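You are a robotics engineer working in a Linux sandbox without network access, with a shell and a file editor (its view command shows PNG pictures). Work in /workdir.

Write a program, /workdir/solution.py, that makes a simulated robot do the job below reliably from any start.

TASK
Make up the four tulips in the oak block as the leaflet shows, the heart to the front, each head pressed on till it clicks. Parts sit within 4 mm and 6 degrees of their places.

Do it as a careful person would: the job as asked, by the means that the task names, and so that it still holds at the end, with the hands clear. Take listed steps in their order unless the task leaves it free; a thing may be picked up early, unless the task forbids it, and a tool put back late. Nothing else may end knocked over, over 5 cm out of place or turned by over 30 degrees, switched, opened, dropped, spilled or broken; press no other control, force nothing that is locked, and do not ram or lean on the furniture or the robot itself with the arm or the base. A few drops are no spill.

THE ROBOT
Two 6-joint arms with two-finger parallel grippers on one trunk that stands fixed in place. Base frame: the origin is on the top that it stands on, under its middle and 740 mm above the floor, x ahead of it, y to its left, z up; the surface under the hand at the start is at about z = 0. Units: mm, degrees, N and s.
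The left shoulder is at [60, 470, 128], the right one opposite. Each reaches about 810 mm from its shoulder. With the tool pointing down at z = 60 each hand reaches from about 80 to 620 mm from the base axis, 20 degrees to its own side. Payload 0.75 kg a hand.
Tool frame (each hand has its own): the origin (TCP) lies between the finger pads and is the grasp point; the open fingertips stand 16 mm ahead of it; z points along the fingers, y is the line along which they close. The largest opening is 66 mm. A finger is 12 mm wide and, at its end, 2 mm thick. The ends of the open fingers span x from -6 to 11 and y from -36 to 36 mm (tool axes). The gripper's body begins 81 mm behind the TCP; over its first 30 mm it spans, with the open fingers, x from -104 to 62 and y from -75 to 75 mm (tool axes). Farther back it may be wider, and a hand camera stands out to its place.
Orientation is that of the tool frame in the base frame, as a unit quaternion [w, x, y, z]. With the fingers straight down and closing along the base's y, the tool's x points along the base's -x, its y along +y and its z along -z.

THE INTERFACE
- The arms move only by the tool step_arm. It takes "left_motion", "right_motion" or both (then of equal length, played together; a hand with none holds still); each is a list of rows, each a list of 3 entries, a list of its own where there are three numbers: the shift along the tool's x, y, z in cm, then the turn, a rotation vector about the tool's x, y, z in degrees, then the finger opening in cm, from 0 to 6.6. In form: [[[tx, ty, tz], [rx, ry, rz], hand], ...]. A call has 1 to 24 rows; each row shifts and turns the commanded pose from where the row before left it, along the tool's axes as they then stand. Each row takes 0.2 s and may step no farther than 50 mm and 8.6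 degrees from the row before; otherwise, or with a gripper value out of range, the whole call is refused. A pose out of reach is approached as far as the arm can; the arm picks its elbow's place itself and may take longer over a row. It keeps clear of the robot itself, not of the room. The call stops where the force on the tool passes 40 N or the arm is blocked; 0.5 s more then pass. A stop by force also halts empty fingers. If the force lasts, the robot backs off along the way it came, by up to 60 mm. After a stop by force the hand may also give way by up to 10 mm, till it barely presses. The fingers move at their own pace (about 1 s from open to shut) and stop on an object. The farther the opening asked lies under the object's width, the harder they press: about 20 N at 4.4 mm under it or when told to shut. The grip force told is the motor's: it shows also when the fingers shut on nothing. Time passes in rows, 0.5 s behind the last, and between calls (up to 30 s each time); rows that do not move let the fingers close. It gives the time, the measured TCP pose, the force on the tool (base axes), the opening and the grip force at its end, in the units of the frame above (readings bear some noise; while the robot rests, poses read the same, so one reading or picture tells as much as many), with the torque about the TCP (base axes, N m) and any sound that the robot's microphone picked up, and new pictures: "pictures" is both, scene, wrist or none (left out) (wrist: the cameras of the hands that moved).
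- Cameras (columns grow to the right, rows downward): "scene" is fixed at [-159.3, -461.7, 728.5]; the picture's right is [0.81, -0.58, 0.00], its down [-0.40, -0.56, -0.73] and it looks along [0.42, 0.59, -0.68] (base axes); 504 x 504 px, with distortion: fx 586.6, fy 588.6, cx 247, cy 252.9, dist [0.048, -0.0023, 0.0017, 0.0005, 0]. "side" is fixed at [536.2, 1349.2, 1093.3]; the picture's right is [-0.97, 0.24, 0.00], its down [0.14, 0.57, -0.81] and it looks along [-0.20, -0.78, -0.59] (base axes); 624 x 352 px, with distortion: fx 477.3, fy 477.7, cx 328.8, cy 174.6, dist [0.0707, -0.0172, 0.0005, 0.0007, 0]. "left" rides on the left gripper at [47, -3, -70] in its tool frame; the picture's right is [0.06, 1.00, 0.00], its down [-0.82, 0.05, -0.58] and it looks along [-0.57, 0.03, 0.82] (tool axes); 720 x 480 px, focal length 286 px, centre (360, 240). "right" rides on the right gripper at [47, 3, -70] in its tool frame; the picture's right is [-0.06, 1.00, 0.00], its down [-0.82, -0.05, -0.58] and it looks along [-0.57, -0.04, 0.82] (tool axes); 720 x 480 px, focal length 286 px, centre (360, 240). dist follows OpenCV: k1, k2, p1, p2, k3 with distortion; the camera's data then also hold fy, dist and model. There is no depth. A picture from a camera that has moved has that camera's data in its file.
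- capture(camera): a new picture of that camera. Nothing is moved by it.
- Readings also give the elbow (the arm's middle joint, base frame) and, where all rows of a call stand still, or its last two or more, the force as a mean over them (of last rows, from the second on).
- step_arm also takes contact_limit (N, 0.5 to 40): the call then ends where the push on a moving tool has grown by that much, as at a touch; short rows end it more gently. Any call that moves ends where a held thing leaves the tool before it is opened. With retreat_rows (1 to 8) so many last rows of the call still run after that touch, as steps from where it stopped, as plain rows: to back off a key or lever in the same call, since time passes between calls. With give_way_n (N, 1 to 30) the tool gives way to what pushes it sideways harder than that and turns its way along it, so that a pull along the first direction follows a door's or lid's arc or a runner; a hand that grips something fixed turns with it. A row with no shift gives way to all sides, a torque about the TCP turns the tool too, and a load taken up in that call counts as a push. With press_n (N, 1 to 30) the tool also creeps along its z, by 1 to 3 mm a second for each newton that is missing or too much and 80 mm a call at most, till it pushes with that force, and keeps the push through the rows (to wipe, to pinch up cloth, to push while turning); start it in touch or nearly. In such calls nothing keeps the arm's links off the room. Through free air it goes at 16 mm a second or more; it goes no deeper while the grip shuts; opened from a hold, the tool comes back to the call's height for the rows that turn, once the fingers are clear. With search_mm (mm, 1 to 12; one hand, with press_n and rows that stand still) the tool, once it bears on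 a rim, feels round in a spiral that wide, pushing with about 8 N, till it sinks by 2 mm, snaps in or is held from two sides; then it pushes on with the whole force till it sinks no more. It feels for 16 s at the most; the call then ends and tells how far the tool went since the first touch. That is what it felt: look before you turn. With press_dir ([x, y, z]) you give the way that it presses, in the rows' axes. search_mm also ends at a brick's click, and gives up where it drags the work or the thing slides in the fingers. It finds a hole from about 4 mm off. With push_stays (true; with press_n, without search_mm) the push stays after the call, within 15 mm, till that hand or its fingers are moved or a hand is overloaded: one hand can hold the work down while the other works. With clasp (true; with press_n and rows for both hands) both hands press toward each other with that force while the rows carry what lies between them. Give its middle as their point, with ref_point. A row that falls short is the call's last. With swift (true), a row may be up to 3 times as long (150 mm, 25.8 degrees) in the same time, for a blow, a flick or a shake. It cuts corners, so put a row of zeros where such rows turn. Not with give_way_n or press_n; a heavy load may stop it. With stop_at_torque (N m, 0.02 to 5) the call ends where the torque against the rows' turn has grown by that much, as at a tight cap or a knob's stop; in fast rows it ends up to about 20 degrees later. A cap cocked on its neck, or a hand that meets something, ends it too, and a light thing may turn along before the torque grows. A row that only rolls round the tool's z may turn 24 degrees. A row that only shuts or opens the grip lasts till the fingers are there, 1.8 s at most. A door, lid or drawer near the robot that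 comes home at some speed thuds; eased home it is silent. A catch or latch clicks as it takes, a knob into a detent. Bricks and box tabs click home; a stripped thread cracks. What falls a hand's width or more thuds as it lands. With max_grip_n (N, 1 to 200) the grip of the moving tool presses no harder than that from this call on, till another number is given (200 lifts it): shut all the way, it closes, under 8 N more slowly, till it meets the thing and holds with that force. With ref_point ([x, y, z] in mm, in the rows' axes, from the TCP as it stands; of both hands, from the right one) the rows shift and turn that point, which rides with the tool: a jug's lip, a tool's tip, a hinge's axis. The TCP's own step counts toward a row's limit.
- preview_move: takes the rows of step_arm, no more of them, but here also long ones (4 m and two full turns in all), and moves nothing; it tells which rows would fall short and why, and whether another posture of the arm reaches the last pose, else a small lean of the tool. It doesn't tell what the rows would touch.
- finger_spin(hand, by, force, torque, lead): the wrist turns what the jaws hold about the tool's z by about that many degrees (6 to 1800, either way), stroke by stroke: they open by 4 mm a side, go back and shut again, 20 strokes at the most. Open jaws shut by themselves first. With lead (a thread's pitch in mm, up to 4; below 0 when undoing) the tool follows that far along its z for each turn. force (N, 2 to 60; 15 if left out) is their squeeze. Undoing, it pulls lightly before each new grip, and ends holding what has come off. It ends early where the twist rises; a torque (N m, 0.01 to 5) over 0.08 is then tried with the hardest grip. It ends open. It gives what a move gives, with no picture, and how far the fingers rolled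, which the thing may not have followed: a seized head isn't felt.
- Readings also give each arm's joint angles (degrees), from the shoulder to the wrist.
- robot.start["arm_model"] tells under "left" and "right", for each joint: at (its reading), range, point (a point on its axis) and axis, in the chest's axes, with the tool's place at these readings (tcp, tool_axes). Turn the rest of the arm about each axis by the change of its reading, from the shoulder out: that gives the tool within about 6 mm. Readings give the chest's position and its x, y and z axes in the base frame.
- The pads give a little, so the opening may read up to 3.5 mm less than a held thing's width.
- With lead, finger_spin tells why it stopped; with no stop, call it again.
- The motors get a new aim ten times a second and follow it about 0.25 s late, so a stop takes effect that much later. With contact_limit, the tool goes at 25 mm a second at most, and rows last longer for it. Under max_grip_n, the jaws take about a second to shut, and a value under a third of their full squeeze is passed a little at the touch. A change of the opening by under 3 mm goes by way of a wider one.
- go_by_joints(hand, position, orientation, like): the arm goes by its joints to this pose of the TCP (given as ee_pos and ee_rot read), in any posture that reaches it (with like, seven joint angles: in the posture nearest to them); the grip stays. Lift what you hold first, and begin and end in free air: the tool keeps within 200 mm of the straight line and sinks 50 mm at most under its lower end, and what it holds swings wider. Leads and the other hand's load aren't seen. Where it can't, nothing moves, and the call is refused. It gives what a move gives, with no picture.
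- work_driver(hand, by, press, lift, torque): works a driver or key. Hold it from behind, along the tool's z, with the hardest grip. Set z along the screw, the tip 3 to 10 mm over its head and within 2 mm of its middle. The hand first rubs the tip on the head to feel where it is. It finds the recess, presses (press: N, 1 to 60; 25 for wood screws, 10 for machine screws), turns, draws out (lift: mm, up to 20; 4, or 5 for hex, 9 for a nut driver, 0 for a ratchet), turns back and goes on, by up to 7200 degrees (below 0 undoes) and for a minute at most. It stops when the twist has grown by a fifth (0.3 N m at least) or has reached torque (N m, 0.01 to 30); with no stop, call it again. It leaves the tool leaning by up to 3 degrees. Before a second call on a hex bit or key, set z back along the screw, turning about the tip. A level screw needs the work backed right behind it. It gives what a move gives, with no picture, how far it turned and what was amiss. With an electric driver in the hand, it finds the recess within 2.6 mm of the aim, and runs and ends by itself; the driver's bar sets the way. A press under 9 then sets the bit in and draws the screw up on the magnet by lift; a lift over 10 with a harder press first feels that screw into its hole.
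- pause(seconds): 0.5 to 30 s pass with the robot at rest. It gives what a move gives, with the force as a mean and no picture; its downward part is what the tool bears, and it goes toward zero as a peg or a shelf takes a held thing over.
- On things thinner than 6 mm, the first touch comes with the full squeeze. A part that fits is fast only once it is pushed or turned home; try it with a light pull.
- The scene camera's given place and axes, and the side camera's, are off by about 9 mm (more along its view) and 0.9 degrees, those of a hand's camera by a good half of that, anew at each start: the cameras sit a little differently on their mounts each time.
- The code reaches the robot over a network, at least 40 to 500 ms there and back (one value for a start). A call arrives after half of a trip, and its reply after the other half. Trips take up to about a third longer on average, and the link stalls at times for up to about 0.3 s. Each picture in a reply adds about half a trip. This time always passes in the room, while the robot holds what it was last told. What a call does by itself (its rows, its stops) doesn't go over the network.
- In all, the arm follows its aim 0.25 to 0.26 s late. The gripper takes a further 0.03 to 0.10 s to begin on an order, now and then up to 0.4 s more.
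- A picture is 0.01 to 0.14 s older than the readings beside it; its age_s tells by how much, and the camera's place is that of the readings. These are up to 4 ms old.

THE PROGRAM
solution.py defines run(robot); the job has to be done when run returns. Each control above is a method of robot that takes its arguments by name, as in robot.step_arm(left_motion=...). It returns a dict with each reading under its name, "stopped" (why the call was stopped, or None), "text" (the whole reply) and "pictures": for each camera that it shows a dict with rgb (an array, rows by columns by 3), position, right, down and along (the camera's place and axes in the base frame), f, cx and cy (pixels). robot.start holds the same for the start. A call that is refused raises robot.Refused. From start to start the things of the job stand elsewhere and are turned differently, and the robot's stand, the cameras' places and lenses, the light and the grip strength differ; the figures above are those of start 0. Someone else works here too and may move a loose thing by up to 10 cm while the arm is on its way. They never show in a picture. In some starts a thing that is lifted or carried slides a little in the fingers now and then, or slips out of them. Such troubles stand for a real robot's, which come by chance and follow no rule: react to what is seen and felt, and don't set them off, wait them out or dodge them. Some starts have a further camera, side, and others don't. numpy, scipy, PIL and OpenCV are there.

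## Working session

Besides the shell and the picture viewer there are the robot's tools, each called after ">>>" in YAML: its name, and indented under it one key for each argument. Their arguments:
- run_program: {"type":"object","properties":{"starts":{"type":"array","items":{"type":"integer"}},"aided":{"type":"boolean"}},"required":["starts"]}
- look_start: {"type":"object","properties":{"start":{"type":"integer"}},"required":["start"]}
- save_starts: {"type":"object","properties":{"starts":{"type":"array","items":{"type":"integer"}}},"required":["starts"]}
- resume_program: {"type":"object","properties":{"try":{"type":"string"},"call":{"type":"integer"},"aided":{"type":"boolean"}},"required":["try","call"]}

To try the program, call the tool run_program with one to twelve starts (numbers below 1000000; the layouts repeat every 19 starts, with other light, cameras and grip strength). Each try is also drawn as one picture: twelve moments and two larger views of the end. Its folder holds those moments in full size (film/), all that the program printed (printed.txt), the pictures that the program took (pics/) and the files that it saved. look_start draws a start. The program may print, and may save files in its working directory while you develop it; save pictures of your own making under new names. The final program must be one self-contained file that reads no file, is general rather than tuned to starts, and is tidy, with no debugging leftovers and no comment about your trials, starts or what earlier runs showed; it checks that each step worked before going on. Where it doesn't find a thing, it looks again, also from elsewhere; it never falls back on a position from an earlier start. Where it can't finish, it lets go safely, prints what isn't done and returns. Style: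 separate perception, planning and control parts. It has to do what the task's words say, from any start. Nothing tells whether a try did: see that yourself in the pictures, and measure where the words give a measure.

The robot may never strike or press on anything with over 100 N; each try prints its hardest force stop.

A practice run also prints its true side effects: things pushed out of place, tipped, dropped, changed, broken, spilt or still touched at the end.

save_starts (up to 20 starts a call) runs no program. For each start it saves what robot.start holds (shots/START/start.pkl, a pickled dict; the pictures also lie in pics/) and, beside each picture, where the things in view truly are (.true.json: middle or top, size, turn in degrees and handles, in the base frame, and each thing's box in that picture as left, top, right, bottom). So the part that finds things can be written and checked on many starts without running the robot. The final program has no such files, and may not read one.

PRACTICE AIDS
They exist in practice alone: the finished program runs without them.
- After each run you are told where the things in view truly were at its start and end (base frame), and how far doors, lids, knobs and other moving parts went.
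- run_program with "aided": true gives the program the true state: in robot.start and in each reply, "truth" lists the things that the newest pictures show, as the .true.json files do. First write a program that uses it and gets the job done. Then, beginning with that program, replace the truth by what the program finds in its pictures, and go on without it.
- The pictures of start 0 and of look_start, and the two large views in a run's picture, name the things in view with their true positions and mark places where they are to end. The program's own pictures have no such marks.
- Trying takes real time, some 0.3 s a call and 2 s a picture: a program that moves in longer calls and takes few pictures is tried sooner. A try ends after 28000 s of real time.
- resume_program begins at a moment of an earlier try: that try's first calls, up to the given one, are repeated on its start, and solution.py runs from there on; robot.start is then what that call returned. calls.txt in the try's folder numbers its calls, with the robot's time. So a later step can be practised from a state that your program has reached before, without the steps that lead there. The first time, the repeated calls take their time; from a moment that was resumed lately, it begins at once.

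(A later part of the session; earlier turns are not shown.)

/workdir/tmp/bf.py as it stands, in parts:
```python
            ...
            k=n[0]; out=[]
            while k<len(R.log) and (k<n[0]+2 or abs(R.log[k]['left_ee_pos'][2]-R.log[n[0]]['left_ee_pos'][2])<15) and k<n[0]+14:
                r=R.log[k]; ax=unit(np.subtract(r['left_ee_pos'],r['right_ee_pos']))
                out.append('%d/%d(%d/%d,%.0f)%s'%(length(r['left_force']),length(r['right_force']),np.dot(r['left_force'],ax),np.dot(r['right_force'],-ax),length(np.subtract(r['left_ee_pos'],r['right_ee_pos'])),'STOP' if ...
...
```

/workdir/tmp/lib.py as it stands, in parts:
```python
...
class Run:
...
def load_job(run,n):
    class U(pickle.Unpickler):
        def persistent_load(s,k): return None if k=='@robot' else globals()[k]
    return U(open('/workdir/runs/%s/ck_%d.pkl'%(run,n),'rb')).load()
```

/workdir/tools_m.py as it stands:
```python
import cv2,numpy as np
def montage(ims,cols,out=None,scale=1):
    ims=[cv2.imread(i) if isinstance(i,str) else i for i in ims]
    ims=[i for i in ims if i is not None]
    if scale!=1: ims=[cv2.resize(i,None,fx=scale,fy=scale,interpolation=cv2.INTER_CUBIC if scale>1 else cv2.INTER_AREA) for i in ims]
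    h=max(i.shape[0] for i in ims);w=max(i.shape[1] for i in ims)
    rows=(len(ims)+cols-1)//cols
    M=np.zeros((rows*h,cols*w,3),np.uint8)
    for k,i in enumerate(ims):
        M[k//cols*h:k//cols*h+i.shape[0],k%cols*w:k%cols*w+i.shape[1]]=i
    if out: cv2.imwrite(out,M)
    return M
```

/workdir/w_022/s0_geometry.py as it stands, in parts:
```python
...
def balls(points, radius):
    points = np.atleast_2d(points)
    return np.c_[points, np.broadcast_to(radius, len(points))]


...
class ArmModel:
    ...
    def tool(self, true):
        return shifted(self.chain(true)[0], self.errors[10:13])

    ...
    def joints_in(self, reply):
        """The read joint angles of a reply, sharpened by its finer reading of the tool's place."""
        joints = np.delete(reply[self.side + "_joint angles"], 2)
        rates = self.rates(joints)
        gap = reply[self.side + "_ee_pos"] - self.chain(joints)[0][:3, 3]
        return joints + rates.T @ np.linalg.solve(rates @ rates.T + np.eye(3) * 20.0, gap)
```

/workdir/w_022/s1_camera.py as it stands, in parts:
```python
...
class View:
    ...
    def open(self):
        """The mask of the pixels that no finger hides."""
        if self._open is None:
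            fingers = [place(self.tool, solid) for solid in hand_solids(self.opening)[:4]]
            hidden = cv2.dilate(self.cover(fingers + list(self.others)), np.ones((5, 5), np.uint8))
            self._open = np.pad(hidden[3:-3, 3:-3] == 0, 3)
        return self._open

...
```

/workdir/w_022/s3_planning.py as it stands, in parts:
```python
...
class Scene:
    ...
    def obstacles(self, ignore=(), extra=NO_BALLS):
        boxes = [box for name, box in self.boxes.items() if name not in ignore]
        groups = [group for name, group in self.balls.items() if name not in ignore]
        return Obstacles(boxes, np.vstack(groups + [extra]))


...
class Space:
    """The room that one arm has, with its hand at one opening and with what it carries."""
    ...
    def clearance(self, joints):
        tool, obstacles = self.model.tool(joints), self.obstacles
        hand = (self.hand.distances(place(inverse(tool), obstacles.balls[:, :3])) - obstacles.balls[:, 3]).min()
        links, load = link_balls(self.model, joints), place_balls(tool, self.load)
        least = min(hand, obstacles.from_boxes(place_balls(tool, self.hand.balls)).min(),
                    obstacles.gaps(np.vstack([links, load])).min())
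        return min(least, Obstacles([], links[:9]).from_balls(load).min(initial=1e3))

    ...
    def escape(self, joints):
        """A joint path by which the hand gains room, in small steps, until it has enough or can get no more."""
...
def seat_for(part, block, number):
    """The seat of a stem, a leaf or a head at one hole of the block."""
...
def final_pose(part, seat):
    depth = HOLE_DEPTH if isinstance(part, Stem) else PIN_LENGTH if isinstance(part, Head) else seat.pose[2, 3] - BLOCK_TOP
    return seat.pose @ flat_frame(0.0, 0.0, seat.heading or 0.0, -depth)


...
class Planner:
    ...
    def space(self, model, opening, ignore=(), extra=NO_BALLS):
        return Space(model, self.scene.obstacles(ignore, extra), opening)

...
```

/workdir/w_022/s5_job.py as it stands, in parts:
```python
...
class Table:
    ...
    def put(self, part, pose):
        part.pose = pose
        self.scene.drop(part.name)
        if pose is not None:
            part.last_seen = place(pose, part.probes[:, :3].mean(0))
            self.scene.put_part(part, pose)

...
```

```bash
cd /workdir; cat w/s5_job.py w/dev.py
```

```text
# =============================================================================================
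# The job: looking
# =============================================================================================

class Table:
    """What is known of the things on the table, and the looking that it comes from."""

    def __init__(self, rig):
        self.rig, self.scene = rig, rig.scene
        self.block, self.calibrated = None, False
        self.stems = [Stem(size) for size in STEM_LENGTHS]
        self.leaves = [Leaf(number) for number in range(1, len(HOLES) + 1)]
        self.heads = [Head(colour) for colour in HEAD_COLOURS]
        # Until they have been seen, the parts and the leaflet may be anywhere within these.
        self.scene.put_box("unseen", frame(origin=(300, 0, 0)), (500, 600, 85))
        self.scene.put_box("leaflet", frame(turn(Y * 25), (440, 110, 0)) @ frame(origin=(100, 0, 100)), (100, 320, 200))

    def put(self, part, pose):
        part.pose = pose
        self.scene.drop(part.name)
        if pose is not None:
            part.last_seen = place(pose, part.probes[:, :3].mean(0))
            self.scene.put_part(part, pose)

    def put_block(self, pose):
        """Notes the block's pose; what is fitted to it has moved along."""
        before, self.block = self.block, levelled(pose)
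        self.scene.put_block(self.block)
        for part in self.stems + self.leaves + self.heads:
            if part.fitted and part.pose is not None:
                self.put(part, self.block @ inverse(before) @ part.pose)

    def views_of(self, arm, spot, distance, count, azimuth=None):
        self.rig.prepare(arm)
        poses = survey_views(self.rig.space(arm), np.array(spot, float), distance, count, azimuth)
        return [self.rig.look(arm) for _ in self.rig.visit(arm, poses)]

    def seek_block(self, arm):
        """Looks over the table from several places until the block is seen."""
        spots = [(320, 20), (250, 20), (390, 20), (320, 140), (320, -100)]
        if self.block is not None:
            spots.insert(0, self.block[:2, 3])
        for x, y in spots:
            for _ in self.rig.visit(arm, overhead_views(self.rig.space(arm), np.array([x, y, BLOCK_TOP]), 3)):
                fit = find_block(self.rig.look(arm))
                if fit:
                    self.put_block(refit_block([fit.marks[0].view], fit.pose).pose if self.calibrated else fit.pose)
                    return fit
        raise Trouble("the block is not to be seen")

    def calibrate(self):
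        """Looks at the block from many postures, to learn how each arm and camera is off."""
        rig = self.rig
        for _ in range(3):
            finger_fits, block_fits = [], []
            for arm in (rig.right, rig.left):
                rig.park(rig.other(arm))
                fits = [self.seek_block(arm)]
                for _ in rig.visit(arm, varied_views(rig.space(arm), place(self.block, Z * BLOCK_TOP), 8)):
                    fits.append(find_block(rig.look(arm)))
                fits = [fit for fit in fits if fit]
                finger_fits += find_fingers([fit.marks[0].view for fit in fits])
                block_fits += fits
            block, misfits = calibrate(rig.models, finger_fits, block_fits, self.block)
            self.put_block(block)
            note("calibrate", misfits, [arm.model.errors.copy() for arm in rig.arms], self.block)
            if len(block_fits) >= 10 and np.percentile(misfits, 85) < 5:
                self.calibrated = True
                return [fit.marks[0].view for fit in block_fits]
        raise Trouble("the cameras could not be calibrated")

    def note_stems(self, views):
        for stem, fit in find_stems(views, self.stems).items():
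            if not stem.fitted:
                self.put(stem, on_the_table(stem, fit.pose))

    def survey_stems(self):
        """Finds the stems and their rest, with the left hand's camera."""
        arm, seen = self.rig.left, []
        for spot in ((270, 260, 20), (220, 190, 20), (340, 320, 20), (200, 330, 20), (350, 170, 20)):
            views = self.views_of(arm, spot, 380, 3, -80)
            fits = find_stems(views, self.stems)
            seen += views
            if fits:
                middle = np.median([place(fit.pose, Z * stem.size / 2) for stem, fit in fits.items()], 0)
                plainest = max(fits.values(), key=lambda fit: fit.support)
                self.note_stems(self.views_of(arm, middle, 290, 3, bearing(plainest.pose[:3, 2]) - 90))
            if all(stem.pose is not None for stem in self.stems):
                break
        raised = [stem.pose @ frame(origin=Z * stem.shoulder / 2) for stem in self.stems if stem.pose is not None and stem.pose[2, 3] > 12]
        if raised:
            middle = np.mean(raised, 0)
            rest = flat_frame(*middle[:2, 3], bearing(middle[:3, 2]), middle[2, 3] - REST_STEMS)
            half = REST_HALF[1] + 20.0 * (len(self.stems) - len(raised))
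            self.scene.put_box("rest", rest, (REST_HALF[0], half, REST_PLATE))
            for side in (1, -1):
                self.scene.put_box(f"rail {side}", rest @ frame(origin=X * REST_RAILS * side), (4.0, half, REST_TOP), rim=True)
        return seen

    def survey_board(self):
        """Finds the heads, the leaves and their peg board, with the right hand's camera."""
        arm, seen = self.rig.right, []
        for spot in ((310, -180, 30), (240, -110, 30), (400, -250, 30), (230, -270, 30), (400, -100, 30)):
            views = self.views_of(arm, spot, 380, 3, 70)
            seen += views
            fits = [find_head(views, head, around(spot, 260)) for head in self.heads if head.colour != "white"]
            if sum(fit is not None for fit in fits) < 2:
                continue
            middle = np.median([fit.pose[:3, 3] for fit in fits if fit], 0)
            views = self.views_of(arm, middle + Z * 25, 260, 3, 80)
            for head in self.heads:
                fit = find_head(views + seen[-3:], head, around(middle, 130))
                self.put(head, fit and fit.pose)
            views = self.views_of(arm, middle + (110, 10, 15), 260, 4, 80)
            for leaf, fit in zip(self.leaves, find_leaves(views, around(middle + (130, 10, 0), 170), len(self.leaves))):
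                self.put(leaf, fit.pose)
            if all(part.pose is not None for part in self.leaves + self.heads):
                break
        feet = np.array([part.pose[:3, 3] for part in self.leaves + self.heads if part.pose is not None and part.pose[2, 2] > 0.9])
        board = find_board(views, feet)
        if board is None:
            raise Trouble("the peg board is not to be seen")
        self.scene.put_box("board", board, (*BOARD_HALF, BOARD_TOP), rim=True)
        self.scene.balls["pegs"] = balls(place(board, np.vstack([PEGS + Z * z for z in (2, 6, 10, PEG_TOP - BOARD_TOP - 2)])), 2.8)
        self.scene.put_box("beyond the board", frame(origin=(300, board[1, 3] - 460, 0)), (500, 300, 45))
        note("board", board)
        return seen

    def survey(self):
        views = self.calibrate()[::2] + self.survey_stems() + self.survey_board()
        for view in views:
            view.update()
        leaflet = find_leaflet(views)
        if leaflet is not None:
            back = frame(turn(Y * LEAFLET_LEAN)) @ frame(origin=(70, 0, LEAFLET_HEIGHT / 2))
            self.scene.put_box("leaflet", leaflet @ back, (73, LEAFLET_HALF + 5, LEAFLET_HEIGHT / 2 + 5), rim=True)
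            self.scene.put_box("leaflet's foot", leaflet @ frame(origin=X * (LEAFLET_DEPTH + 60) / 2), (LEAFLET_DEPTH / 2 - 25, LEAFLET_HALF + 5, 100))
        self.scene.drop("unseen")
        note("survey", leaflet)
        note("parts", [(part.name, part.pose) for part in self.stems + self.leaves + self.heads])

    def rescan(self, part, spot, distance, radius):
        """Takes new pictures of a place and notes the loose parts of this one's kind that they show."""
        arm = self.rig.left if spot[1] > 20 else self.rig.right
        views, region = self.views_of(arm, (*spot[:2], 20.0), distance, 3), around(spot, radius)
        if len(views) < 2:
            return
        if isinstance(part, Stem):
            self.note_stems(views)
        elif isinstance(part, Head):
            fit = find_head(views, part, region)
            self.put(part, fit and fit.pose)
        else:
            self.put(part, None)
            for fit in find_leaves(views, region, len(self.leaves)):
                known = [leaf for leaf in self.leaves if leaf.pose is not None and length(leaf.pose[:3, 3] - fit.pose[:3, 3]) < 12]
                leaf = next(iter(known or [leaf for leaf in [part] + self.leaves if leaf.pose is None and not leaf.fitted]), None)
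                if leaf is not None and not leaf.fitted:
                    self.put(leaf, fit.pose)

    def search(self, part):
        """Looks for a part where it was last, then all over the table."""
        spots = sorted(box_corners((200, 400), (-330, -110, 110, 330), [0]), key=lambda spot: length(spot - part.last_seen))
        for spot in [part.last_seen] + spots:
            self.rescan(part, spot, 330, 200)
            if part.pose is not None:
                self.rescan(part, part.last_seen, 260, 90)
            if part.pose is not None:
                note("found", part.name, part.pose)
                return
        raise Trouble(f"the {part.name} is not to be found")

    def close_looks(self, target, pitches, count, ignore):
        """Yields pictures of a thing on the block from one side after another, up to count from each hand."""
        rig, seen = self.rig, self.scene.obstacles([part.name for part in ignore])
        poses = {arm: close_views(rig.space(arm, WIDE_OPEN, other=NO_BALLS), target, pitches, seen, self.block[:3, 0], count)
                 for arm in rig.arms}
        for arm in sorted(rig.arms, key=lambda arm: (-len(poses[arm]), length(arm.tool[:3, 3] - target))):
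            rig.prepare(arm)
            for _ in rig.visit(arm, poses[arm]):
                yield rig.look(arm)


import os, pickle, time, traceback
np.set_printoptions(precision=2, suppress=True, linewidth=170)
LOG = []
class Spy:
    def __init__(s, robot):
        s.robot, s.start, s.Refused, s.n = robot, robot.start, robot.Refused, 0
        s.keep(robot.start, 'start', {})
    def keep(s, r, name, kw):
        d = dict(r); d['pictures'] = {k: {a: b for a, b in p.items() if a != 'rgb'} for k, p in r.get('pictures', {}).items()}
        d.update(n=s.n, call=name, kw={k: v for k, v in kw.items() if not k.endswith('motion')}, wall=time.time(), cpu=time.process_time())
        for p in r.get('pictures', {}).values(): p['n'] = s.n
        LOG.append(d); Spy.last = r
        for t in r.get('truth') or []: TRUTH.setdefault(t['name'], []).append((s.n, t))
    def __getattr__(s, name):
        def call(**kw):
            if os.path.exists('/workdir/STOP') or os.path.exists('STOP') or time.time() - LOG[0]['wall'] > 20000: raise RuntimeError('stopped by hand')
            r = getattr(s.robot, name)(**kw); s.n += 1; s.keep(r, name, kw); return r
        return call
TRUTH = {}
NOTES = []
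def _short(v):
    if isinstance(v, np.ndarray) and v.shape == (4, 4): return 'T%s z%s x%s' % (v[:3, 3].round(1), v[:3, 2].round(2), v[:3, 0].round(2))
    if isinstance(v, float): return '%.2f' % v
    if isinstance(v, (list, tuple)): return '[' + ', '.join(map(_short, v)) + ']'
    return str(v)
def note(*a):
    n = LOG[-1]['n'] if LOG else -1
    NOTES.append((n,) + tuple(tuple(x) if hasattr(x, '_fields') else x for x in a))
    with open('notes.txt', 'a') as f: f.write('%d t%.0f %s\n' % (n, next((r['time_s'] for r in LOG[::-1] if 'time_s' in r), 0), ' '.join(map(_short, a))))
def savelog():
    pickle.dump(dict(log=LOG, notes=NOTES), open('log.pkl', 'wb'))
def start_number(): return int(os.getcwd().split('start')[-1].split('_')[0])
class _P(pickle.Pickler):
    def persistent_id(s, o):
        if isinstance(o, Spy): return '@robot'
        if isinstance(o, type) and globals().get(o.__name__) is o and o.__module__ == __name__: return o.__name__
def checkpoint(job, name):
    n = LOG[-1]['n']; note('CHECKPOINT', name); job.last_done = name
    with open('ck_%d.pkl' % n, 'wb') as f: _P(f).dump(job)
    savelog()
def restore(robot, run, n):
    class U(pickle.Unpickler):
        def persistent_load(s, k): return robot if k == '@robot' else globals()[k]
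    robot.n = n; LOG[-1]['n'] = n
    job = U(open('/workdir/runs/%s/ck_%d.pkl' % (run, n), 'rb')).load()
    note('calibrate', [], [a.model.errors.copy() for a in job.rig.arms], job.table.block)
    NOTES.append((n, 'models', [a.model.__dict__ for a in job.rig.arms]))
    return job
def tell(*names):
    for name in names:
        L = TRUTH.get(name)
        for n, t in (L or []):
            if n == L[-1][0]: note('truth', n, name, t.get('centre'), 'yaw', t.get('yaw'), 'tilt', t.get('tilt'), t.get('foot_top_z'))
def tell_leaf(hole):
    for t in Spy.last.get('truth') or []:
        if t['name'] == 'tulip leaf' and length(np.array(t['centre'][:2]) - hole[:2, 3]) < 22: note('truth leaf', t['centre'], 'dir', wrap(t['yaw'] + 90), 'tilt', t['tilt'])
def go_on(job, count=99):
    steps = job.steps() + job.checks()
    k = [s[0] for s in steps].index(job.last_done) + 1 if hasattr(job, 'last_done') else job.done
    for a, v in (('bearable', 0), ('site', None)): job.__dict__.setdefault(a, v)
    print('undone', job.work_through(steps[k:k + count]))
    job.clear_hands()
STEM_NAMES = ['short stem', 'longest stem', 'long stem', 'shortest stem']
_main = globals().get('experiment') or run
def run(robot):
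    try: _main(Spy(robot))
    except Exception:
        note('CRASH', traceback.format_exc()); print(traceback.format_exc()[-600:])
    finally:
        import resource; note('end cpu', time.process_time(), 'MB', resource.getrusage(0).ru_maxrss // 1024, 'wall', time.time() - LOG[0]['wall']); savelog()
```

```bash
cd /workdir/tmp; cat ln.py fin.py; python3 ln.py 022_start11 2>&1 | cut -c1-400 | head -60; grep -n "upright\|lean" ../runs/022_start11/notes.txt | cut -c1-160 | head -40
```

```text
from lib import *
for d in sys.argv[1:]:
    R=Run(d); print(d); last=None
    n0=[n[0] for n in R.notes if n[1]=='upright'][0]-6
    N={}
    for n in R.notes:
        if n[1] in('upright','lean','swing','gripped','CHECKPOINT'): N.setdefault(n[0],[]).append(n[1]+' '+(str(n[2].round(1)[:2]) if n[1] in('upright','lean') else str(n[2])[:14]))
    for r in R.log[n0:]:
        b=R.true('oak block',r['n']); Bi=inverse(flat_frame(*b['centre'][:2],b['yaw'])); row=[]
        for k,c in enumerate(HEAD_COLOURS):
            h=R.true(c+' tulip head',r['n']); e=np.subtract(h['centre'],place(inverse(Bi),HOLES[k]*(1,1,0)))-Z*(34+STEM_LENGTHS[k])
            row.append('%3.0f %3.0f t%d'%(e[0],e[1],h['tilt']) if length(e)<15 else '    -     ')
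        if row!=last or r['n'] in N: print(r['n'],'%5.0f'%r['time_s'],' | '.join(row),'w%2.0f/%2.0f'%(r['left_gripper_width'],r['right_gripper_width']),N.get(r['n'],''))
        last=row
from lib import *
def report(get):
    b=get('oak block')[0]; B=flat_frame(*b['centre'][:2],b['yaw']); Bi=inverse(B)
    print('block',b['centre'],b['yaw'],b['tilt'])
    for k,(sn,hn) in enumerate(zip(['short stem','longest stem','long stem','shortest stem'],HEAD_COLOURS)):
        s=get(sn)[0]; h=get(hn+' tulip head')[0]; hole=HOLES[k]*(1,1,0)
        L=min(get('tulip leaf'),key=lambda t:length((place(Bi,t['centre'])-hole)[:2]-12*heading(LEAF_DIRECTIONS[k])[:2]))
        lc=turn(-Z*LEAF_DIRECTIONS[k])@(place(Bi,L['centre'])-hole)
        print(k,'stem',(place(Bi,s['centre'])-hole-Z*(12+STEM_LENGTHS[k]/2)).round(0),s['tilt'],'head',(place(Bi,h['centre'])-hole-Z*(34+STEM_LENGTHS[k])).round(0),h['tilt'],'leaf',lc.round(0),'yawerr',wrap(L['yaw']+90-b['yaw']-LEAF_DIRECTIONS[k]),'tilt',L['tilt'])
if __name__=='__main__':
  for d in sys.argv[1:]:
    R=Run(d)
    def get(name):
        if name!='tulip leaf': return [R.true(name)]
        for r in R.log[::-1]:
            L=[t for t in r.get('truth') or [] if t['name']==name]
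            if len(L)==4: return L
    report(get)
022_start11
956  2554   3   2 t2 |     -      |     -      |     -      w66/31 
958  2556   3   1 t2 |     -      |     -      |     -      w66/31 
959  2557   1   1 t2 |     -      |     -      |     -      w66/31 
960  2558   2   1 t2 |     -      |     -      |     -      w66/31 
962  2560   2   1 t2 |     -      |     -      |     -      w66/31 ['upright [4.8 2.2]']
963  2562  -4   0 t4 |     -      |     -      |     -      w66/31 
964  2563  -5  -2 t3 |     -      |     -      |     -      w66/31 
967  2569  -5  -2 t3 |     -      |     -      |     -      w66/43 ['CHECKPOINT the pink head']
978  2605  -5  -2 t3 |     -      |     -      |     -      w66/32 ['gripped 32.1']
986  2629  -4  -2 t3 |     -      |     -      |     -      w66/32 
990  2635  -4  -2 t3 |  -8  -1 t7 |     -      |     -      w66/32 
993  2640  -4  -2 t3 |  -8  -2 t7 |     -      |     -      w66/32 
994  2642  -4  -2 t3 |  -8  -1 t7 |     -      |     -      w66/32 
996  2644  -4  -2 t3 |  -8  -2 t7 |     -      |     -      w66/32 
997  2645  -4  -2 t3 |  -9  -2 t7 |     -      |     -      w66/32 
998  2646  -4  -2 t3 |  -9  -3 t7 |     -      |     -      w66/32 
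999  2646  -4  -2 t3 |  -9  -2 t7 |     -      |     -      w66/32 
1000  2648  -4  -1 t3 |  -9  -2 t7 |     -      |     -      w66/32 ['upright [-5.1 -1.1]']
1001  2650  -4  -1 t2 |  -3  -3 t8 |     -      |     -      w66/32 
1002  2651  -4  -1 t2 |  -7  -3 t5 |     -      |     -      w66/44 
1003  2654  -4  -1 t2 |  -7  -3 t5 |     -      |     -      w66/44 ['CHECKPOINT the white head']
1012  2682  -4  -1 t2 |  -7  -3 t5 |     -      |     -      w66/33 ['gripped 32.7']
1017  2703  -4  -1 t2 |  -7  -3 t4 |     -      |     -      w66/33 
1024  2714  -3  -1 t2 |  -7  -3 t4 |     -      |     -      w66/33 
1030  2724  -3  -1 t2 |  -7  -2 t4 |     -      |     -      w66/33 
1034  2731  -3  -1 t2 |  -7  -2 t4 |     -      |   2  -4 t5 w66/33 
1036  2733  -3   0 t2 |  -7  -2 t4 |     -      |   2  -4 t5 w66/33 
1037  2735  -3   0 t2 |  -7  -2 t4 |     -      |   3  -5 t5 w66/33 
1038  2737  -3   0 t2 |  -7  -2 t4 |     -      |   4  -5 t5 w66/33 
1040  2740  -3   0 t1 |  -7  -2 t4 |     -      |   4  -5 t5 w66/33 
1041  2742  -2   0 t1 |  -7  -2 t4 |     -      |   2  -4 t7 w66/33 
1042  2744  -2   0 t1 |  -7  -2 t4 |     -      |   2  -5 t6 w66/33 
1044  2747  -2   0 t1 |  -7  -2 t4 |     -      |     -      w66/33 
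1048  2753  -2   0 t1 |  -7  -2 t4 |     -      |   2  -5 t8 w66/33 
1049  2755  -2   0 t1 |  -7  -2 t4 |     -      |   1  -6 t8 w66/33 
1050  2756  -2   0 t1 |  -7  -2 t4 |     -      |   1  -5 t8 w66/33 
1052  2759  -2   0 t1 |  -7  -2 t4 |     -      |   1  -5 t9 w66/33 
1054  2763  -2   0 t1 |  -7  -2 t4 |     -      |   2  -4 t10 w66/33 
1056  2766  -2   0 t1 |  -7  -2 t4 |     -      |     -      w66/33 
1057  2768  -1   0 t1 |  -7  -2 t4 |     -      |     -      w66/33 
1062  2775  -1   0 t1 |  -7  -2 t3 |     -      |   2  -3 t7 w66/33 
1063  2777  -1   0 t1 |  -7  -2 t3 |     -      |   2  -4 t7 w66/33 
1064  2779  -1   0 t1 |  -7  -2 t3 |     -      |   3  -4 t8 w66/33 
1065  2781  -1   0 t1 |  -7  -2 t3 |     -      |   2  -5 t7 w66/33 
1066  2782  -1   0 t1 |  -7  -2 t3 |     -      |   2  -4 t7 w66/33 
1067  2784  -1   0 t1 |  -7  -2 t3 |     -      |   2  -3 t8 w66/33 
1068  2785  -1   0 t1 |  -8  -2 t3 |     -      |   2  -4 t8 w66/33 
1069  2787  -1   0 t1 |  -8  -2 t3 |     -      |   2  -3 t8 w66/33 
1070  2788  -1   0 t1 |  -8  -1 t3 |     -      |   2  -3 t8 w66/33 
1072  2790  -1   0 t1 |  -8  -1 t3 |     -      |   2  -4 t8 w66/33 
1073  2791  -0   0 t1 |  -8  -1 t3 |     -      |   1  -5 t8 w66/33 
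1075  2793  -0   0 t1 |  -8  -1 t3 |     -      |   1  -4 t9 w66/33 
1076  2794  -0   0 t0 |  -8  -1 t3 |     -      |   1  -4 t9 w66/33 ['upright [ 2.9 -0.5]']
1077  2796  -0   0 t0 |  -8  -1 t3 |     -      |  -2  -2 t8 w66/33 
1078  2798  -0   0 t0 |  -8  -1 t3 |     -      |  -2  -2 t9 w66/33 
1079  2800  -0   0 t0 |  -8  -1 t3 |     -      |  -2  -2 t8 w66/33 
1080  2801  -0   0 t0 |  -8  -1 t3 |     -      |   0  -3 t3 w66/44 
1081  2804  -0   0 t0 |  -8  -1 t3 |     -      |   0  -3 t3 w66/44 ['CHECKPOINT the red head']
1090  2837  -0   0 t0 |  -8  -1 t3 |     -      |   0  -3 t3 w66/31 ['gripped 31.0']
667:962 t2560 upright [  4.83   2.16 154.67]
702:1000 t2648 upright [ -5.12  -1.11 204.39]
782:1076 t2794 upright [  2.89  -0.51 129.07]
820:1119 t2891 upright [ -4.61  -3.54 180.42]
827:1139 t2952 lean [1.85 1.5 ]
833:1147 t2972 lean [-6.68  0.34]
844:1165 t3012 lean [-5.78 -1.61]
854:1171 t3027 upright [ -5.06  -1.41 204.93]
858:1183 t3053 lean [-4.25  0.55]
871:1192 t3073 upright [ -3.72   0.48 204.97]
875:1204 t3099 lean [-5.51 -1.82]
885:1221 t3138 lean [-5.65 -1.83]
897:1229 t3156 upright [ -4.95  -1.6  204.93]
900:1240 t3180 lean [-5.   -2.17]
910:1246 t3194 upright [ -4.38  -1.9  204.94]
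915:1258 t3222 lean [0.26 0.4 ]
926:1277 t3271 lean [-2.6  -4.24]
936:1284 t3287 upright [ -2.24  -3.65 179.95]
942:1299 t3322 lean [ 1.85 -1.51]
948:1310 t3368 lean [ 1.75 -3.89]
960:1319 t3392 upright [  1.43  -3.18 129.95]
963:1333 t3433 lean [ 1.95 -2.53]
974:1353 t3495 lean [ 2.87 -2.12]
985:1361 t3517 upright [  2.34  -1.74 129.97]
988:1375 t3559 lean [ 1.79 -2.92]
```

```bash
cd /workdir; tail -30 runs/022_start10/notes.txt | cut -c1-250; cat tmp/lib.py | head -80; sed -n 1,140p w/s0_geometry.py
```

```text
223 t690 grasp [[-1.57, left, 136 mm stem, [38, 56, 0.00, 13, 1.33, 0.00]]]
228 t705 again 0.99 0.65 T[264.8 297.3  20.3] z[ 1.    0.02 -0.  ] x[-0.   -0.02 -1.  ]
229 t708 settle [ 3.83 -0.36  6.31]
230 t710 settle [ 1.54 -0.74  1.33]
231 t712 settle [-0.57 -0.    0.28]
232 t713 gripped 5.00 [-0.55  0.02  0.11]
234 t718 way 2.21 24.00 28.00 [ 84.33  47.23  59.18 -52.22  95.29 113.87]
239 t745 watch 148.00 40.00 [  44.19   38.18   59.93   38.67   92.51 -105.78]
241 t748 held 0.81 [-0.58 -0.23 -1.45] [-0.54  0.1  -0.17]
241 t748 off [ 0.25 -0.25 16.01] 0.11 T[273.9  -4.7  44.1] z[0. 0. 1.] x[1. 0. 0.]
241 t748 settle [ 0.25 -0.25 12.51]
242 t751 settle [ 0.05 -0.47  1.66]
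243 t753 settle [ 0.06 -0.33  1.16]
244 t755 settle [ 0.09  1.39 -0.73]
246 t758 held 0.82 [-0.02 -0.   -0.03] [-0.27  0.07 -0.16]
246 t758 off [ 0.15 -0.15  3.3 ] 0.16 T[273.9  -4.8  43.7] z[0. 0. 1.] x[1. 0. 0.]
247 t760 lower -1 [ 0.03 -0.43  1.95] [-1.5 14.9 -1.6]
248 t762 lower 2 [ 0.23 -0.83 -0.26] [-0.4  2.5 -0.4]
249 t764 lower 5 [ 0.18 -0.07 -4.77] [ 0.2  4.2 -1. ]
250 t766 lower 8 [ 0.11 -0.41 -6.15] [-2.  11.9  0.1]
251 t768 lower 11 [ -0.35   0.12 -10.65] [-0.9 12.8 -1.1]
254 t775 SETBACK insert_stem [3] the left arm has no free path
254 t775 SETBACK insert_stem [3] the left arm has no free path
254 t775 SETBACK insert_stem [3] the left arm has no free path
254 t775 SETBACK insert_stem [3] the left arm has no free path
254 t775 SETBACK insert_stem [3] the left arm has no free path
254 t775 SETBACK insert_stem [3] the left arm has no free path
254 t775 SETBACK insert_stem [3] the left arm has no free path
254 t775 SETBACK insert_stem [3] the left arm has no free path
255 t810 end cpu 403.65 MB 234 wall 1333.61
import sys,glob,pickle,json,time,os
sys.path.insert(0,'/workdir')
from tools_m import montage
for _f in sorted(glob.glob('/workdir/w/s[0-9]*.py')): exec(compile(open(_f).read(),_f,'exec'))
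np.set_printoptions(precision=2, suppress=True, linewidth=170)
def truth(r,name):
    for t in r.get('truth',[]):
        if t['name']==name: return t
def draw(view,fits=(),pts=(),scale=1,flip=False):
    im=cv2.resize(view.rgb[...,::-1].copy(),None,fx=scale,fy=scale,interpolation=cv2.INTER_CUBIC)
    def dot(p,c,r=1): cv2.circle(im,tuple(np.round(np.clip((p+.5)*scale-.5,-9e3,9e3)).astype(int)),r,c,-1)
    for f in fits:
        if f is None: continue
        for m in f.marks:
            if m.view is view:
                for p in m.pixels: dot(p,(255,0,255))
    for P in pts:
        for p in view.project(np.atleast_2d(P)): dot(p,(255,255,0))
    return im[::-1,::-1].copy() if flip else im
class Run:
    def __init__(s,d):
        s.d=sorted(glob.glob(f'/workdir/runs/{d}*'),key=len)[0] if not d.startswith('/') else d; D=pickle.load(open(s.d+'/log.pkl','rb')); s.log=[dict(pictures={},n=i) for i in range(D['log'][0]['n'])]+D['log']; s.notes=D['notes']
        ms=[n for n in s.notes if n[1]=='models']
        if ms:
            s.models={}
            for d in ms[0][2]: m=ArmModel.__new__(ArmModel); m.__dict__.update(d); s.models[m.side]=m
        else: s.models={k:ArmModel(k,s.log[0]) for k in('left','right')}
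        s.files={}
        for k in s.models:
            fs=sorted(glob.glob(s.d+f'/pics/*_{k}.png'),key=lambda f:int(os.path.basename(f).split('_')[0])); ns=[r['n'] for r in s.log if k in r['pictures']]
            s.files.update({(n,k):f for n,f in zip(ns[::-1],fs[::-1])})
        c=[n for n in s.notes if n[1]=='calibrate']
        if c: s.models['left'].errors,s.models['right'].errors=c[-1][3]; s.ncal=c[-1][0]; s.block=c[-1][4]
    def view(s,n,side=None):
        r=s.log[n]; side=side or [k for k in r['pictures'] if k in s.models][0]
        r=dict(r); r['pictures']={side:dict(r['pictures'][side],rgb=cv2.imread(s.files[n,side])[...,::-1].copy())}
        o=s.models['left' if side=='right' else 'right']; T=o.tool(o.true_joints(o.joints_in(r)))
        v=View(s.models[side],r,[place(T,x) for x in hand_solids(r[o.side+'_gripper_width'])]); v.n=n; v.truth=r.get('truth'); return v
    def shots(s,a=1,b=10**9): return [(r['n'],k) for r in s.log if a<=r['n']<=b for k in r['pictures'] if k in s.models]
    def true(s,name,n=None):
        for r in s.log[:None if n is None else n+1][::-1]:
            t=truth(r,name)
            if t: return t
def note(*a): pass
def zoom(v,c,mm,pts=(),marks=(),size=400):
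    q=v.project(c); k=size/2/(mm*v.scale(c)); h=size/2
    im=cv2.warpAffine(v.rgb[...,::-1].copy(),np.array([[-k,0,h+q[0]*k],[0,-k,h+q[1]*k]]),(size,size),flags=cv2.INTER_CUBIC)
    for P in pts:
        for u in v.project(np.atleast_2d(P)): cv2.circle(im,tuple(np.round(np.clip(h-(u-q)*k,-9e3,9e3)).astype(int)),1,(255,0,255),-1)
    for m in marks:
        if m.view is v:
            for u in m.pixels: cv2.circle(im,tuple(np.round(h-(u-q)*k).astype(int)),1,(255,255,0),-1)
    return im
def outl(v,T,solids): return place(T,outline(v,T,solids)[0])
def plot(series,title='',size=(260,215)):
    W,H=size; im=np.full((H,W,3),255,np.uint8); xs=np.concatenate([s[0] for s in series]); ys=np.concatenate([s[1] for s in series])
    x0,x1,y0,y1=xs.min(),xs.max()+1e-6,ys.min(),ys.max()+1e-6
    f=lambda x,y:(int(8+(x-x0)/(x1-x0)*(W-16)),int(H-18-(y-y0)/(y1-y0)*(H-42)))
    cv2.line(im,f(0,y0),f(0,y1),(200,200,200)); cv2.line(im,f(x0,0),f(x1,0),(200,200,200))
    for (x,y),c in zip(series,((200,0,0),(0,0,220),(0,150,0))):
        P=[f(a,b) for a,b in zip(x,y)]
        for a,b in zip(P,P[1:]): cv2.line(im,a,b,c)
        for a in P: cv2.circle(im,a,2,c,-1)
    cv2.putText(im,title,(4,13),0,.42,(0,0,0)); cv2.putText(im,'x %.2f..%.2f y %.2f..%.2f'%(x0,x1,y0,y1),(4,H-4),0,.42,(0,0,0)); cv2.rectangle(im,(0,0),(W-1,H-1),(0,0,0))
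    return im
def load_job(run,n):
    class U(pickle.Unpickler):
        def persistent_load(s,k): return None if k=='@robot' else globals()[k]
    return U(open('/workdir/runs/%s/ck_%d.pkl'%(run,n),'rb')).load()
"""Make up four tulips in the oak block with a two-armed robot.

The file has five parts: geometry, perception, planning, control and the job itself.
Lengths are in mm, angles in degrees; a pose is a 4 x 4 matrix in the robot's base frame.
"""
import copy
import functools
import heapq
import itertools
import math
from collections import namedtuple

import cv2
import numpy as np
from scipy.ndimage import map_coordinates
from scipy.spatial import ConvexHull
from scipy.spatial.transform import Rotation

cv2.setNumThreads(1)

# =============================================================================================
# Geometry: the parts, the leaflet's design and the robot
# =============================================================================================

# The block's frame: x to the right and y to the back as seen from the heart, z up from the table.
BLOCK_HALF = np.array([110.0, 40.0])
BLOCK_TOP, HOLE_DEPTH = 44.0, 32.0
HOLES = np.array([[x, 0.0, BLOCK_TOP] for x in (-81, -27, 27, 81)])
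HEART = np.array([0.0, -25.0, BLOCK_TOP])
HEART_TO_FRONT = -90.0

# The leaflet's design, hole by hole from the left.
STEM_LENGTHS = (161.0, 211.0, 186.0, 136.0)
LEAF_DIRECTIONS = (125.0, 240.0, 300.0, 55.0)
HEAD_COLOURS = ("pink", "white", "yellow", "red")
# The holes in the order in which they get their stems, leaves and heads.
STEM_ORDER, LEAF_ORDER, HEAD_ORDER = (0, 1, 2, 3), (0, 1, 3, 2), (0, 1, 3, 2)

X, Y, Z = np.eye(3)


class Trouble(Exception):
    """A step did not work out."""


class NoRoom(Trouble):
    """No move could be planned, so none was made."""


def unit(vector):
    vector = np.asarray(vector, float)
    return vector / (np.linalg.norm(vector, axis=-1, keepdims=True) + 1e-12)


def length(vector):
    return np.linalg.norm(vector, axis=-1)


def wrap(angle):
    return (angle + 180.0) % 360.0 - 180.0


def heading(angle):
    return np.array([math.cos(math.radians(angle)), math.sin(math.radians(angle)), 0.0])


def bearing(vector):
    return math.degrees(math.atan2(vector[1], vector[0]))


def angle_between(a, b):
    return math.degrees(math.acos(np.clip(unit(a) @ unit(b), -1.0, 1.0)))


def turn(vector):
    """The rotation matrix of a rotation vector."""
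    return cv2.Rodrigues(np.radians(np.asarray(vector, float)))[0]


def turn_vector(matrix):
    return np.degrees(cv2.Rodrigues(np.ascontiguousarray(matrix[:3, :3]))[0].ravel())


def turn_onto(a, b):
    """The smallest rotation that takes direction a to direction b."""
    return turn(unit(np.cross(a, b)) * angle_between(a, b))


def frame(axes=None, origin=(0.0, 0.0, 0.0)):
    pose = np.eye(4)
    if axes is not None:
        pose[:3, :3] = axes
    pose[:3, 3] = origin
    return pose


def flat_frame(x, y, yaw, z=0.0):
    return frame(turn(Z * yaw), (x, y, z))


def screw(six):
    return frame(turn(six[:3]), six[3:6])


def inverse(pose):
    return frame(pose[:3, :3].T, -pose[:3, 3] @ pose[:3, :3])


def place(pose, points):
    return np.asarray(points, float) @ pose[:3, :3].T + pose[:3, 3]


def shifted(pose, shift):
    return frame(pose[:3, :3], pose[:3, 3] + shift)


def between(a, b, share):
    """The pose that lies the given share of the way from a to b."""
    axes = a[:3, :3] @ turn(turn_vector(a[:3, :3].T @ b[:3, :3]) * share)
    return frame(axes, a[:3, 3] + (b[:3, 3] - a[:3, 3]) * share)


def along(a, b, spacing):
    return np.linspace(a, b, int(length(np.subtract(b, a)) / spacing) + 2)


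def hand_axes(azimuth, pitch, roll=0.0):
    """Tool axes with the fingers raised by pitch from straight down, toward the azimuth."""
    return turn(Z * azimuth) @ turn(Y * (180.0 - pitch)) @ turn(Z * roll)


def solve(misfit, start, spread, robust=True, rounds=4):
    """Least squares with a prior of the given spread around zero; returns values and misfit."""
    values, spread = np.array(start, float), np.asarray(spread, float)
    for _ in range(rounds):
        errors = misfit(values)
        slopes = np.array([(misfit(values + step) - errors) / 1e-3 for step in np.diag(spread * 1e-3)]).T
        step = np.zeros(len(values))
        for _ in range(4 if robust else 1):
            weights = 1.0 / (1.0 + (errors + slopes @ step) ** 2 / 4.0) if robust else np.ones(len(errors))
```

```bash
cd /workdir; sed -n 140,366p w/s0_geometry.py
```

```text
            weights = 1.0 / (1.0 + (errors + slopes @ step) ** 2 / 4.0) if robust else np.ones(len(errors))
            weighted = slopes.T * weights
            step = -np.linalg.solve(weighted @ slopes + np.eye(len(values)), weighted @ errors + values / spread)
        values += step * spread
    return values, misfit(values)


def box_corners(xs, ys, zs):
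    return np.array(list(itertools.product(xs, ys, zs)), float)


def lathe(*profile):
    """A round solid about the z axis, from pairs of height and radius."""
    return np.array([heading(angle) * radius + Z * height for height, radius in profile for angle in range(0, 360, 15)])


def balls(points, radius):
    points = np.atleast_2d(points)
    return np.c_[points, np.broadcast_to(radius, len(points))]


def place_balls(pose, some):
    return np.c_[place(pose, some[:, :3]), some[:, 3]]


def rectangle(half_x, half_y, height=0.0):
    return np.array([(x * half_x, y * half_y, height) for x, y in ((1, 1), (-1, 1), (-1, -1), (1, -1))], float)


def rim_of(corners, spacing):
    """Points along the sides of a polygon, and the direction of the side at each."""
    sides = [(along(a, b, spacing)[1:-1], unit(b - a)) for a, b in zip(corners, np.roll(corners, -1, 0))]
    return (np.vstack([points for points, _ in sides]),
            np.vstack([np.tile(direction, (len(points), 1)) for points, direction in sides]))


NO_BALLS = np.zeros((0, 4))

# The peg board and the stems' rest, with x along the rows of pegs and along the stems.
BOARD_HALF, BOARD_TOP, PEG_TOP = (125.0, 62.0), 10.0, 26.0
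PEGS = box_corners((-99, -33, 33, 99), (-33, 33), [BOARD_TOP])
REST_HALF, REST_PLATE, REST_RAILS, REST_STEMS, REST_TOP = (45.0, 75.0), 6.0, 40.0, 21.0, 23.0
# The leaflet leans back from its foot, toward +x.
LEAFLET_HALF, LEAFLET_HEIGHT, LEAFLET_DEPTH, LEAFLET_LEAN = 210.0, 297.0, 193.0, 27.0

# A leaf stands on the origin and leans toward +x. Its blade: height, then x and y of rim, rib and rim.
COLLAR_RADIUS, COLLAR_HEIGHT = 6.8, 18.0
# The collar has eight flats, with a corner under the blade.
COLLAR_FLATS = 45.0
BLADE = np.array([[10, 6.0, -3.4, 7.4, -0.2, 6.3, 3.8], [19, 6.6, -5.0, 9.0, -0.2, 6.3, 5.1],
                  [28, 7.2, -7.7, 10.7, -0.2, 6.9, 7.6], [39, 8.2, -10.1, 13.2, -0.2, 8.8, 9.2],
                  [50, 11.9, -11.6, 16.6, -0.3, 11.0, 10.0], [60, 17.7, -11.8, 20.6, -0.4, 12.9, 9.5],
                  [69, 22.3, -10.5, 24.4, -0.5, 16.9, 8.2], [76, 26.0, -7.0, 27.4, -0.5, 23.1, 5.3],
                  [82, 29.8, -0.6, 29.9, -0.5, 29.8, -0.4]])
BLADE_SECTIONS = np.array([[(*row[k:k + 2], row[0]) for k in (1, 3, 5)] for row in BLADE])
LEAF_SOLIDS = [lathe((0, 6.6), (1, COLLAR_RADIUS), (15.6, COLLAR_RADIUS), (COLLAR_HEIGHT, 5.7))] + [
    np.vstack(pair) for pair in zip(BLADE_SECTIONS, BLADE_SECTIONS[1:])]

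STEM_RADIUS, PIN_RADIUS, PIN_LENGTH = 3.0, 2.15, 6.0
HEAD_RADIUS, SOCKET_RADIUS, SOCKET_HEIGHT, HEAD_MIDDLE = 17.0, 5.5, 7.0, 29.0
# Heights and radii of a head's petals, and the tilt at which a head lies on them.
BULB = np.array([(6, 6), (8, 11), (14, 15), (23, HEAD_RADIUS), (34, HEAD_RADIUS), (46, 14.5), (56, 10)], float)
HEAD_LYING = 98.0


class Part:
    """A loose part. Its frame has the origin in the middle of its foot and z along its axis.

    solids make up its outline, probes are balls that touch that outline from within, and bulk is
    balls that hold all of it. width is what the fingers span. Its pose is None while it is in a
    hand or nobody knows where it is.
    """

    def __init__(self, name, colour, width, solids, probes, bulk):
        self.name, self.colour, self.width = name, colour, width
        self.solids, self.probes, self.bulk = solids, probes, bulk
        self.pose = None
        self.last_seen = np.array([300.0, 0.0, 0.0])
        # A fitted part is secured once it has been pushed home (a stem), squared by the fingers (a leaf) or has clicked (a head).
        self.fitted = self.secured = False


class Stem(Part):
    def __init__(self, size):
        self.size, self.shoulder = size, size - PIN_LENGTH
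        solid = lathe((0, 2.4), (0.8, STEM_RADIUS), (self.shoulder, STEM_RADIUS))
        super().__init__(f"{size:.0f} mm stem", "green", 2 * STEM_RADIUS, [solid],
                         balls(along(Z * 3, Z * (self.shoulder - 3), 9), STEM_RADIUS),
                         balls(along(Z * 2, Z * (size - 2), 5), 3.5))


class Leaf(Part):
    def __init__(self, number):
        collar = balls([Z * 6.5, Z * 11.5], COLLAR_RADIUS)
        rims = BLADE_SECTIONS[2:, ::2].reshape(-1, 3)
        blade = np.vstack([BLADE_SECTIONS[1:], (BLADE_SECTIONS[1:-1] + BLADE_SECTIONS[2:]) / 2]).reshape(-1, 3)
        super().__init__(f"leaf {number}", "green", 2 * COLLAR_RADIUS, LEAF_SOLIDS,
                         np.vstack([collar] * 3 + [balls(rims, 0.0)]),
                         np.vstack([collar + (0, 0, 0, 0.7), balls(blade, 1.5)]))


def leaf_direction(pose):
    return bearing(np.cross(pose[:3, 1], Z))


class Head(Part):
    def __init__(self, colour):
        socket = lathe((0, SOCKET_RADIUS), (SOCKET_HEIGHT, SOCKET_RADIUS))
        probes = np.array([(0, 0, HEAD_MIDDLE, HEAD_RADIUS), (0, 0, 4, 4), (0, 0, 22, 16), (0, 0, 43, 13.5)], float)
        super().__init__(f"{colour} head", colour, 2 * HEAD_RADIUS, [socket, lathe(*BULB)], probes, probes + (0, 0, 0, 1.5))


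# The hand as convex solids in the tool frame. A finger is given for the +y side, shut.
FINGER_SOLIDS = (
    np.vstack([box_corners((-2.5, 8), (0, 2), [16]), box_corners((-19, 20), (3, 21), [-36])]),
    np.vstack([box_corners((-19, 24), (3, 42), [-36]), box_corners((-30, 30), (6, 42), [-81])]),
)
BODY_SOLIDS = (
    box_corners((-35, 35), (-75, 75), (-81, -111)),
    np.vstack([box_corners([-104], (-24, 24), (-92, -112)), box_corners([-62], (-24, 24), [-81]),
               box_corners([-35], (-24, 24), (-81, -140)), box_corners([-85], (-24, 24), [-135])]),
    box_corners((35, 63), (-18, 18), (-62, -111)),
    box_corners((-36, 36), (-42, 42), (-111, -205)),
)
FINGER_EDGES = np.array([[[8.3, 1.6, 15.8], [14.0, 14.3, -12.7]],
                         [[4.7, 0.0, 15.9], [-0.9, -0.1, 15.8]],
                         [[-1.6, -0.1, 15.7], [-16.6, 4.1, -25.2]]])
WIDE_OPEN = 66.0
PAD_MIDDLE, FINGER_TIPS = 2.7, 16.0


def hand_solids(opening):
    fingers = [(solid + Y * opening / 2) * (1, side, 1) for side in (1, -1) for solid in FINGER_SOLIDS]
    return fingers + list(BODY_SOLIDS)


class ArmModel:
    """One arm's kinematics, with what calibration has learnt about its joints and its camera.

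    "Read" joint angles are those of the motors; "true" ones say where the links really are.
    """

    UPPER, KINK, FORE, HAND = math.hypot(300.0, 59.55), math.atan2(59.55, 300.0), 300.0, 199.7
    # Wrist and elbow stay bent: the controller loses track of an arm in which either is straight.
    LOW = np.array([-168.0, -98.0, 35.0, -164.0, 21.0, -164.0])
    HIGH = np.array([168.0, 64.0, 168.0, 164.0, 118.0, 164.0])
    # Plans keep within those limits; corrections may use this much more.
    SPARE = np.array([2.0, 5.0, 10.0, 8.0, 10.0, 8.0])
    # Joint offsets, sag under gravity, the base's shift, the camera's turn and shift.
    ERROR_SPREAD = np.r_[[1.0] * 3, [2.2] * 3, 0.2, 0.2, 0.5, 0.5, [1.0] * 3, [0.4] * 3, [4.0] * 3]

    def __init__(self, side, start):
        self.side = side
        self.mirror = -1.0 if side == "left" else 1.0
        told = start["arm_model"][side]
        self.shoulder = np.array(told["point"][1]) + np.round(start["chest position"])
        self.start_joints = np.delete(told["at"], 2)
        picture = start["pictures"][side]
        u, _, v = np.linalg.svd(np.column_stack([picture[axis] for axis in ("right", "down", "along")]))
        self.told_mount = inverse(self.chain(self.start_joints)[0]) @ frame(u @ v, picture["position"])
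        self.errors = np.zeros(len(self.ERROR_SPREAD))

    def chain(self, joints):
        """The tool's pose and, for each joint, a point on its axis and that axis."""
        spin = self.mirror * Z
        waist = turn(spin * joints[0])
        elbow = self.shoulder + waist @ turn(Y * joints[1]) @ (59.55, 0.0, 300.0)
        forearm = waist @ turn(Y * (joints[1] + joints[2]))
        wrist = elbow + forearm[:, 2] * self.FORE
        rolled = forearm @ turn(spin * joints[3])
        tool = rolled @ turn(Y * joints[4]) @ turn(spin * joints[5])
        points = np.array([self.shoulder, self.shoulder, elbow, wrist, wrist, wrist])
        axes = np.array([spin, waist[:, 1], waist[:, 1], forearm @ spin, rolled[:, 1], tool @ spin])
        return frame(tool, wrist + tool[:, 2] * self.HAND), points, axes

    def rates(self, joints, point=(0.0, 0.0, 0.0)):
        """How far a point of the tool frame moves for one degree of each joint (3 x 6)."""
        tool, points, axes = self.chain(joints)
        return np.radians(np.cross(axes, place(tool, point) - points)).T

    def loads(self, joints):
        """The torques of gravity on the joints, in N m."""
        tool, points, axes = self.chain(joints)
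        hand = np.cross(axes[1:5], place(tool, (-15.0, 0.0, -130.0)) - points[1:5])[:, 2] * 0.008
        forearm = np.cross(axes[1:3], (points[2] + points[3]) / 2 - points[1:3])[:, 2] * 0.009
        return np.r_[0.0, hand[:2] + forearm, hand[2:], 0.0]

    def joint_errors(self, joints):
        return self.errors[:6] - self.loads(joints) * np.r_[0.0, self.errors[6:10], 0.0]

    @property
    def mount(self):
        """The camera's true pose in the tool frame."""
        return self.told_mount @ screw(self.errors[13:19])

    def true_joints(self, read):
        return read + self.joint_errors(read)

    def read_joints(self, true):
        return true - self.joint_errors(true - self.errors[:6])

    def tool(self, true):
        return shifted(self.chain(true)[0], self.errors[10:13])

    def reach(self, tool, spare=0.0):
        """The true joint angles that put the tool at this pose, or None."""
        wrist = tool[:3, 3] - tool[:3, 2] * self.HAND - self.shoulder - self.errors[10:13]
        cosine = (wrist @ wrist - self.UPPER ** 2 - self.FORE ** 2) / (2 * self.UPPER * self.FORE)
        if abs(cosine) > 1.0:
            return None
        bend = math.acos(cosine)
        waist = math.atan2(wrist[1], wrist[0])
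        upper = (math.atan2(math.hypot(wrist[0], wrist[1]), wrist[2])
                 - math.atan2(self.FORE * math.sin(bend), self.UPPER + self.FORE * cosine))
        rest = (turn(Z * math.degrees(waist)) @ turn(Y * math.degrees(upper + bend))).T @ tool[:3, :3]
        joints = np.degrees([self.mirror * waist, upper - self.KINK, bend + self.KINK,
                             self.mirror * math.atan2(rest[1, 2], rest[0, 2]),
                             math.acos(np.clip(rest[2, 2], -1.0, 1.0)),
                             self.mirror * math.atan2(rest[2, 1], -rest[2, 0])])
        return joints if (joints > self.LOW - spare).all() and (joints < self.HIGH + spare).all() else None

    def joints_in(self, reply):
        """The read joint angles of a reply, sharpened by its finer reading of the tool's place."""
        joints = np.delete(reply[self.side + "_joint angles"], 2)
        rates = self.rates(joints)
        gap = reply[self.side + "_ee_pos"] - self.chain(joints)[0][:3, 3]
        return joints + rates.T @ np.linalg.solve(rates @ rates.T + np.eye(3) * 20.0, gap)
```

```bash
cd /workdir/tmp; cat > np1.py <<'E'
from lib import *
R=Run('022_start10'); job=load_job('022_start10',223)
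rig,table=job.rig,job.table
r=R.log[254]
for arm in rig.arms:
    arm.read=arm.model.joints_in(r); arm.width=r[arm.side+'_gripper_width']; print(arm.side,arm.read,arm.width,arm.tool[:3,3],arm.tool[:3,2])
stem=table.stems[3]; stem.fitted=True
table.put(stem,final_pose(stem,seat_for(stem,table.block,3)))
for n in range(250,256): print(n,R.log[n]['call'],R.log[n].get('left_ee_pos'),R.log[n].get('left_gripper_width'),R.log[n].get('right_ee_pos'))
arm=rig.left
sp=rig.space(arm)
print('clear',sp.clearance(arm.joints))
for name in list(rig.scene.boxes)+list(rig.scene.balls):
    ig=[k for k in list(rig.scene.boxes)+list(rig.scene.balls) if k!=name and k!='table']
    s=Space(arm.model,rig.scene.obstacles(ig,balls(np.array([[0,0,-999.]]),0.)),arm.width)
    c=s.clearance(arm.joints)
    if c<40: print(name,c)
print('other',Space(arm.model,rig.scene.obstacles([k for k in list(rig.scene.boxes)+list(rig.scene.balls) if k!='table'],rig.right.body),arm.width).clearance(arm.joints))
e=sp.escape(arm.joints); print([(sp.model.tool(j)[:3,3].round(0),round(sp.clearance(j),1)) for j in e])
pickle.dump(0,open('/dev/null','wb'))
E
python3 np1.py
```

```text
left [ 87.4   50.48  55.09 -53.21  97.9  120.1 ] 15.7 [240.04 -21.91  81.36] [ 0.76  0.33 -0.55]
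right [  44.54   37.26   59.99   38.22   90.92 -109.3 ] 65.4 [331.88 -32.88 137.39] [-0.53  0.35 -0.77]
250 step_arm [267.2, -8.6, 88.1] 5.0 [332.1, -28.8, 137.9]
251 step_arm [266.8, -8.0, 83.6] 5.0 [332.2, -28.8, 137.8]
252 step_arm [267.4, -9.3, 66.6] 5.0 [332.2, -28.8, 137.7]
253 step_arm [267.5, -9.3, 66.7] 15.7 [332.2, -28.8, 137.7]
254 step_arm [240.9, -22.4, 85.8] 15.7 [332.2, -28.7, 137.7]
255 step_arm [240.8, -22.0, 86.3] 15.7 [263.2, -366.0, 269.8]
clear 4.958086035471126
block 18.742544752313037
board 34.52136744274371
trunk 4.958086035471126
block 18.742544752313037
pink head 29.64844090341917
white head 19.567995274216855
yellow head 17.00121845535216
board 34.52136744274371
pegs 33.7093517773727
136 mm stem 16.463192838681998
other 41.658781066593235
[(array([240., -22.,  81.]), np.float64(5.0)), (array([247., -22.,  81.]), np.float64(10.4))]
```

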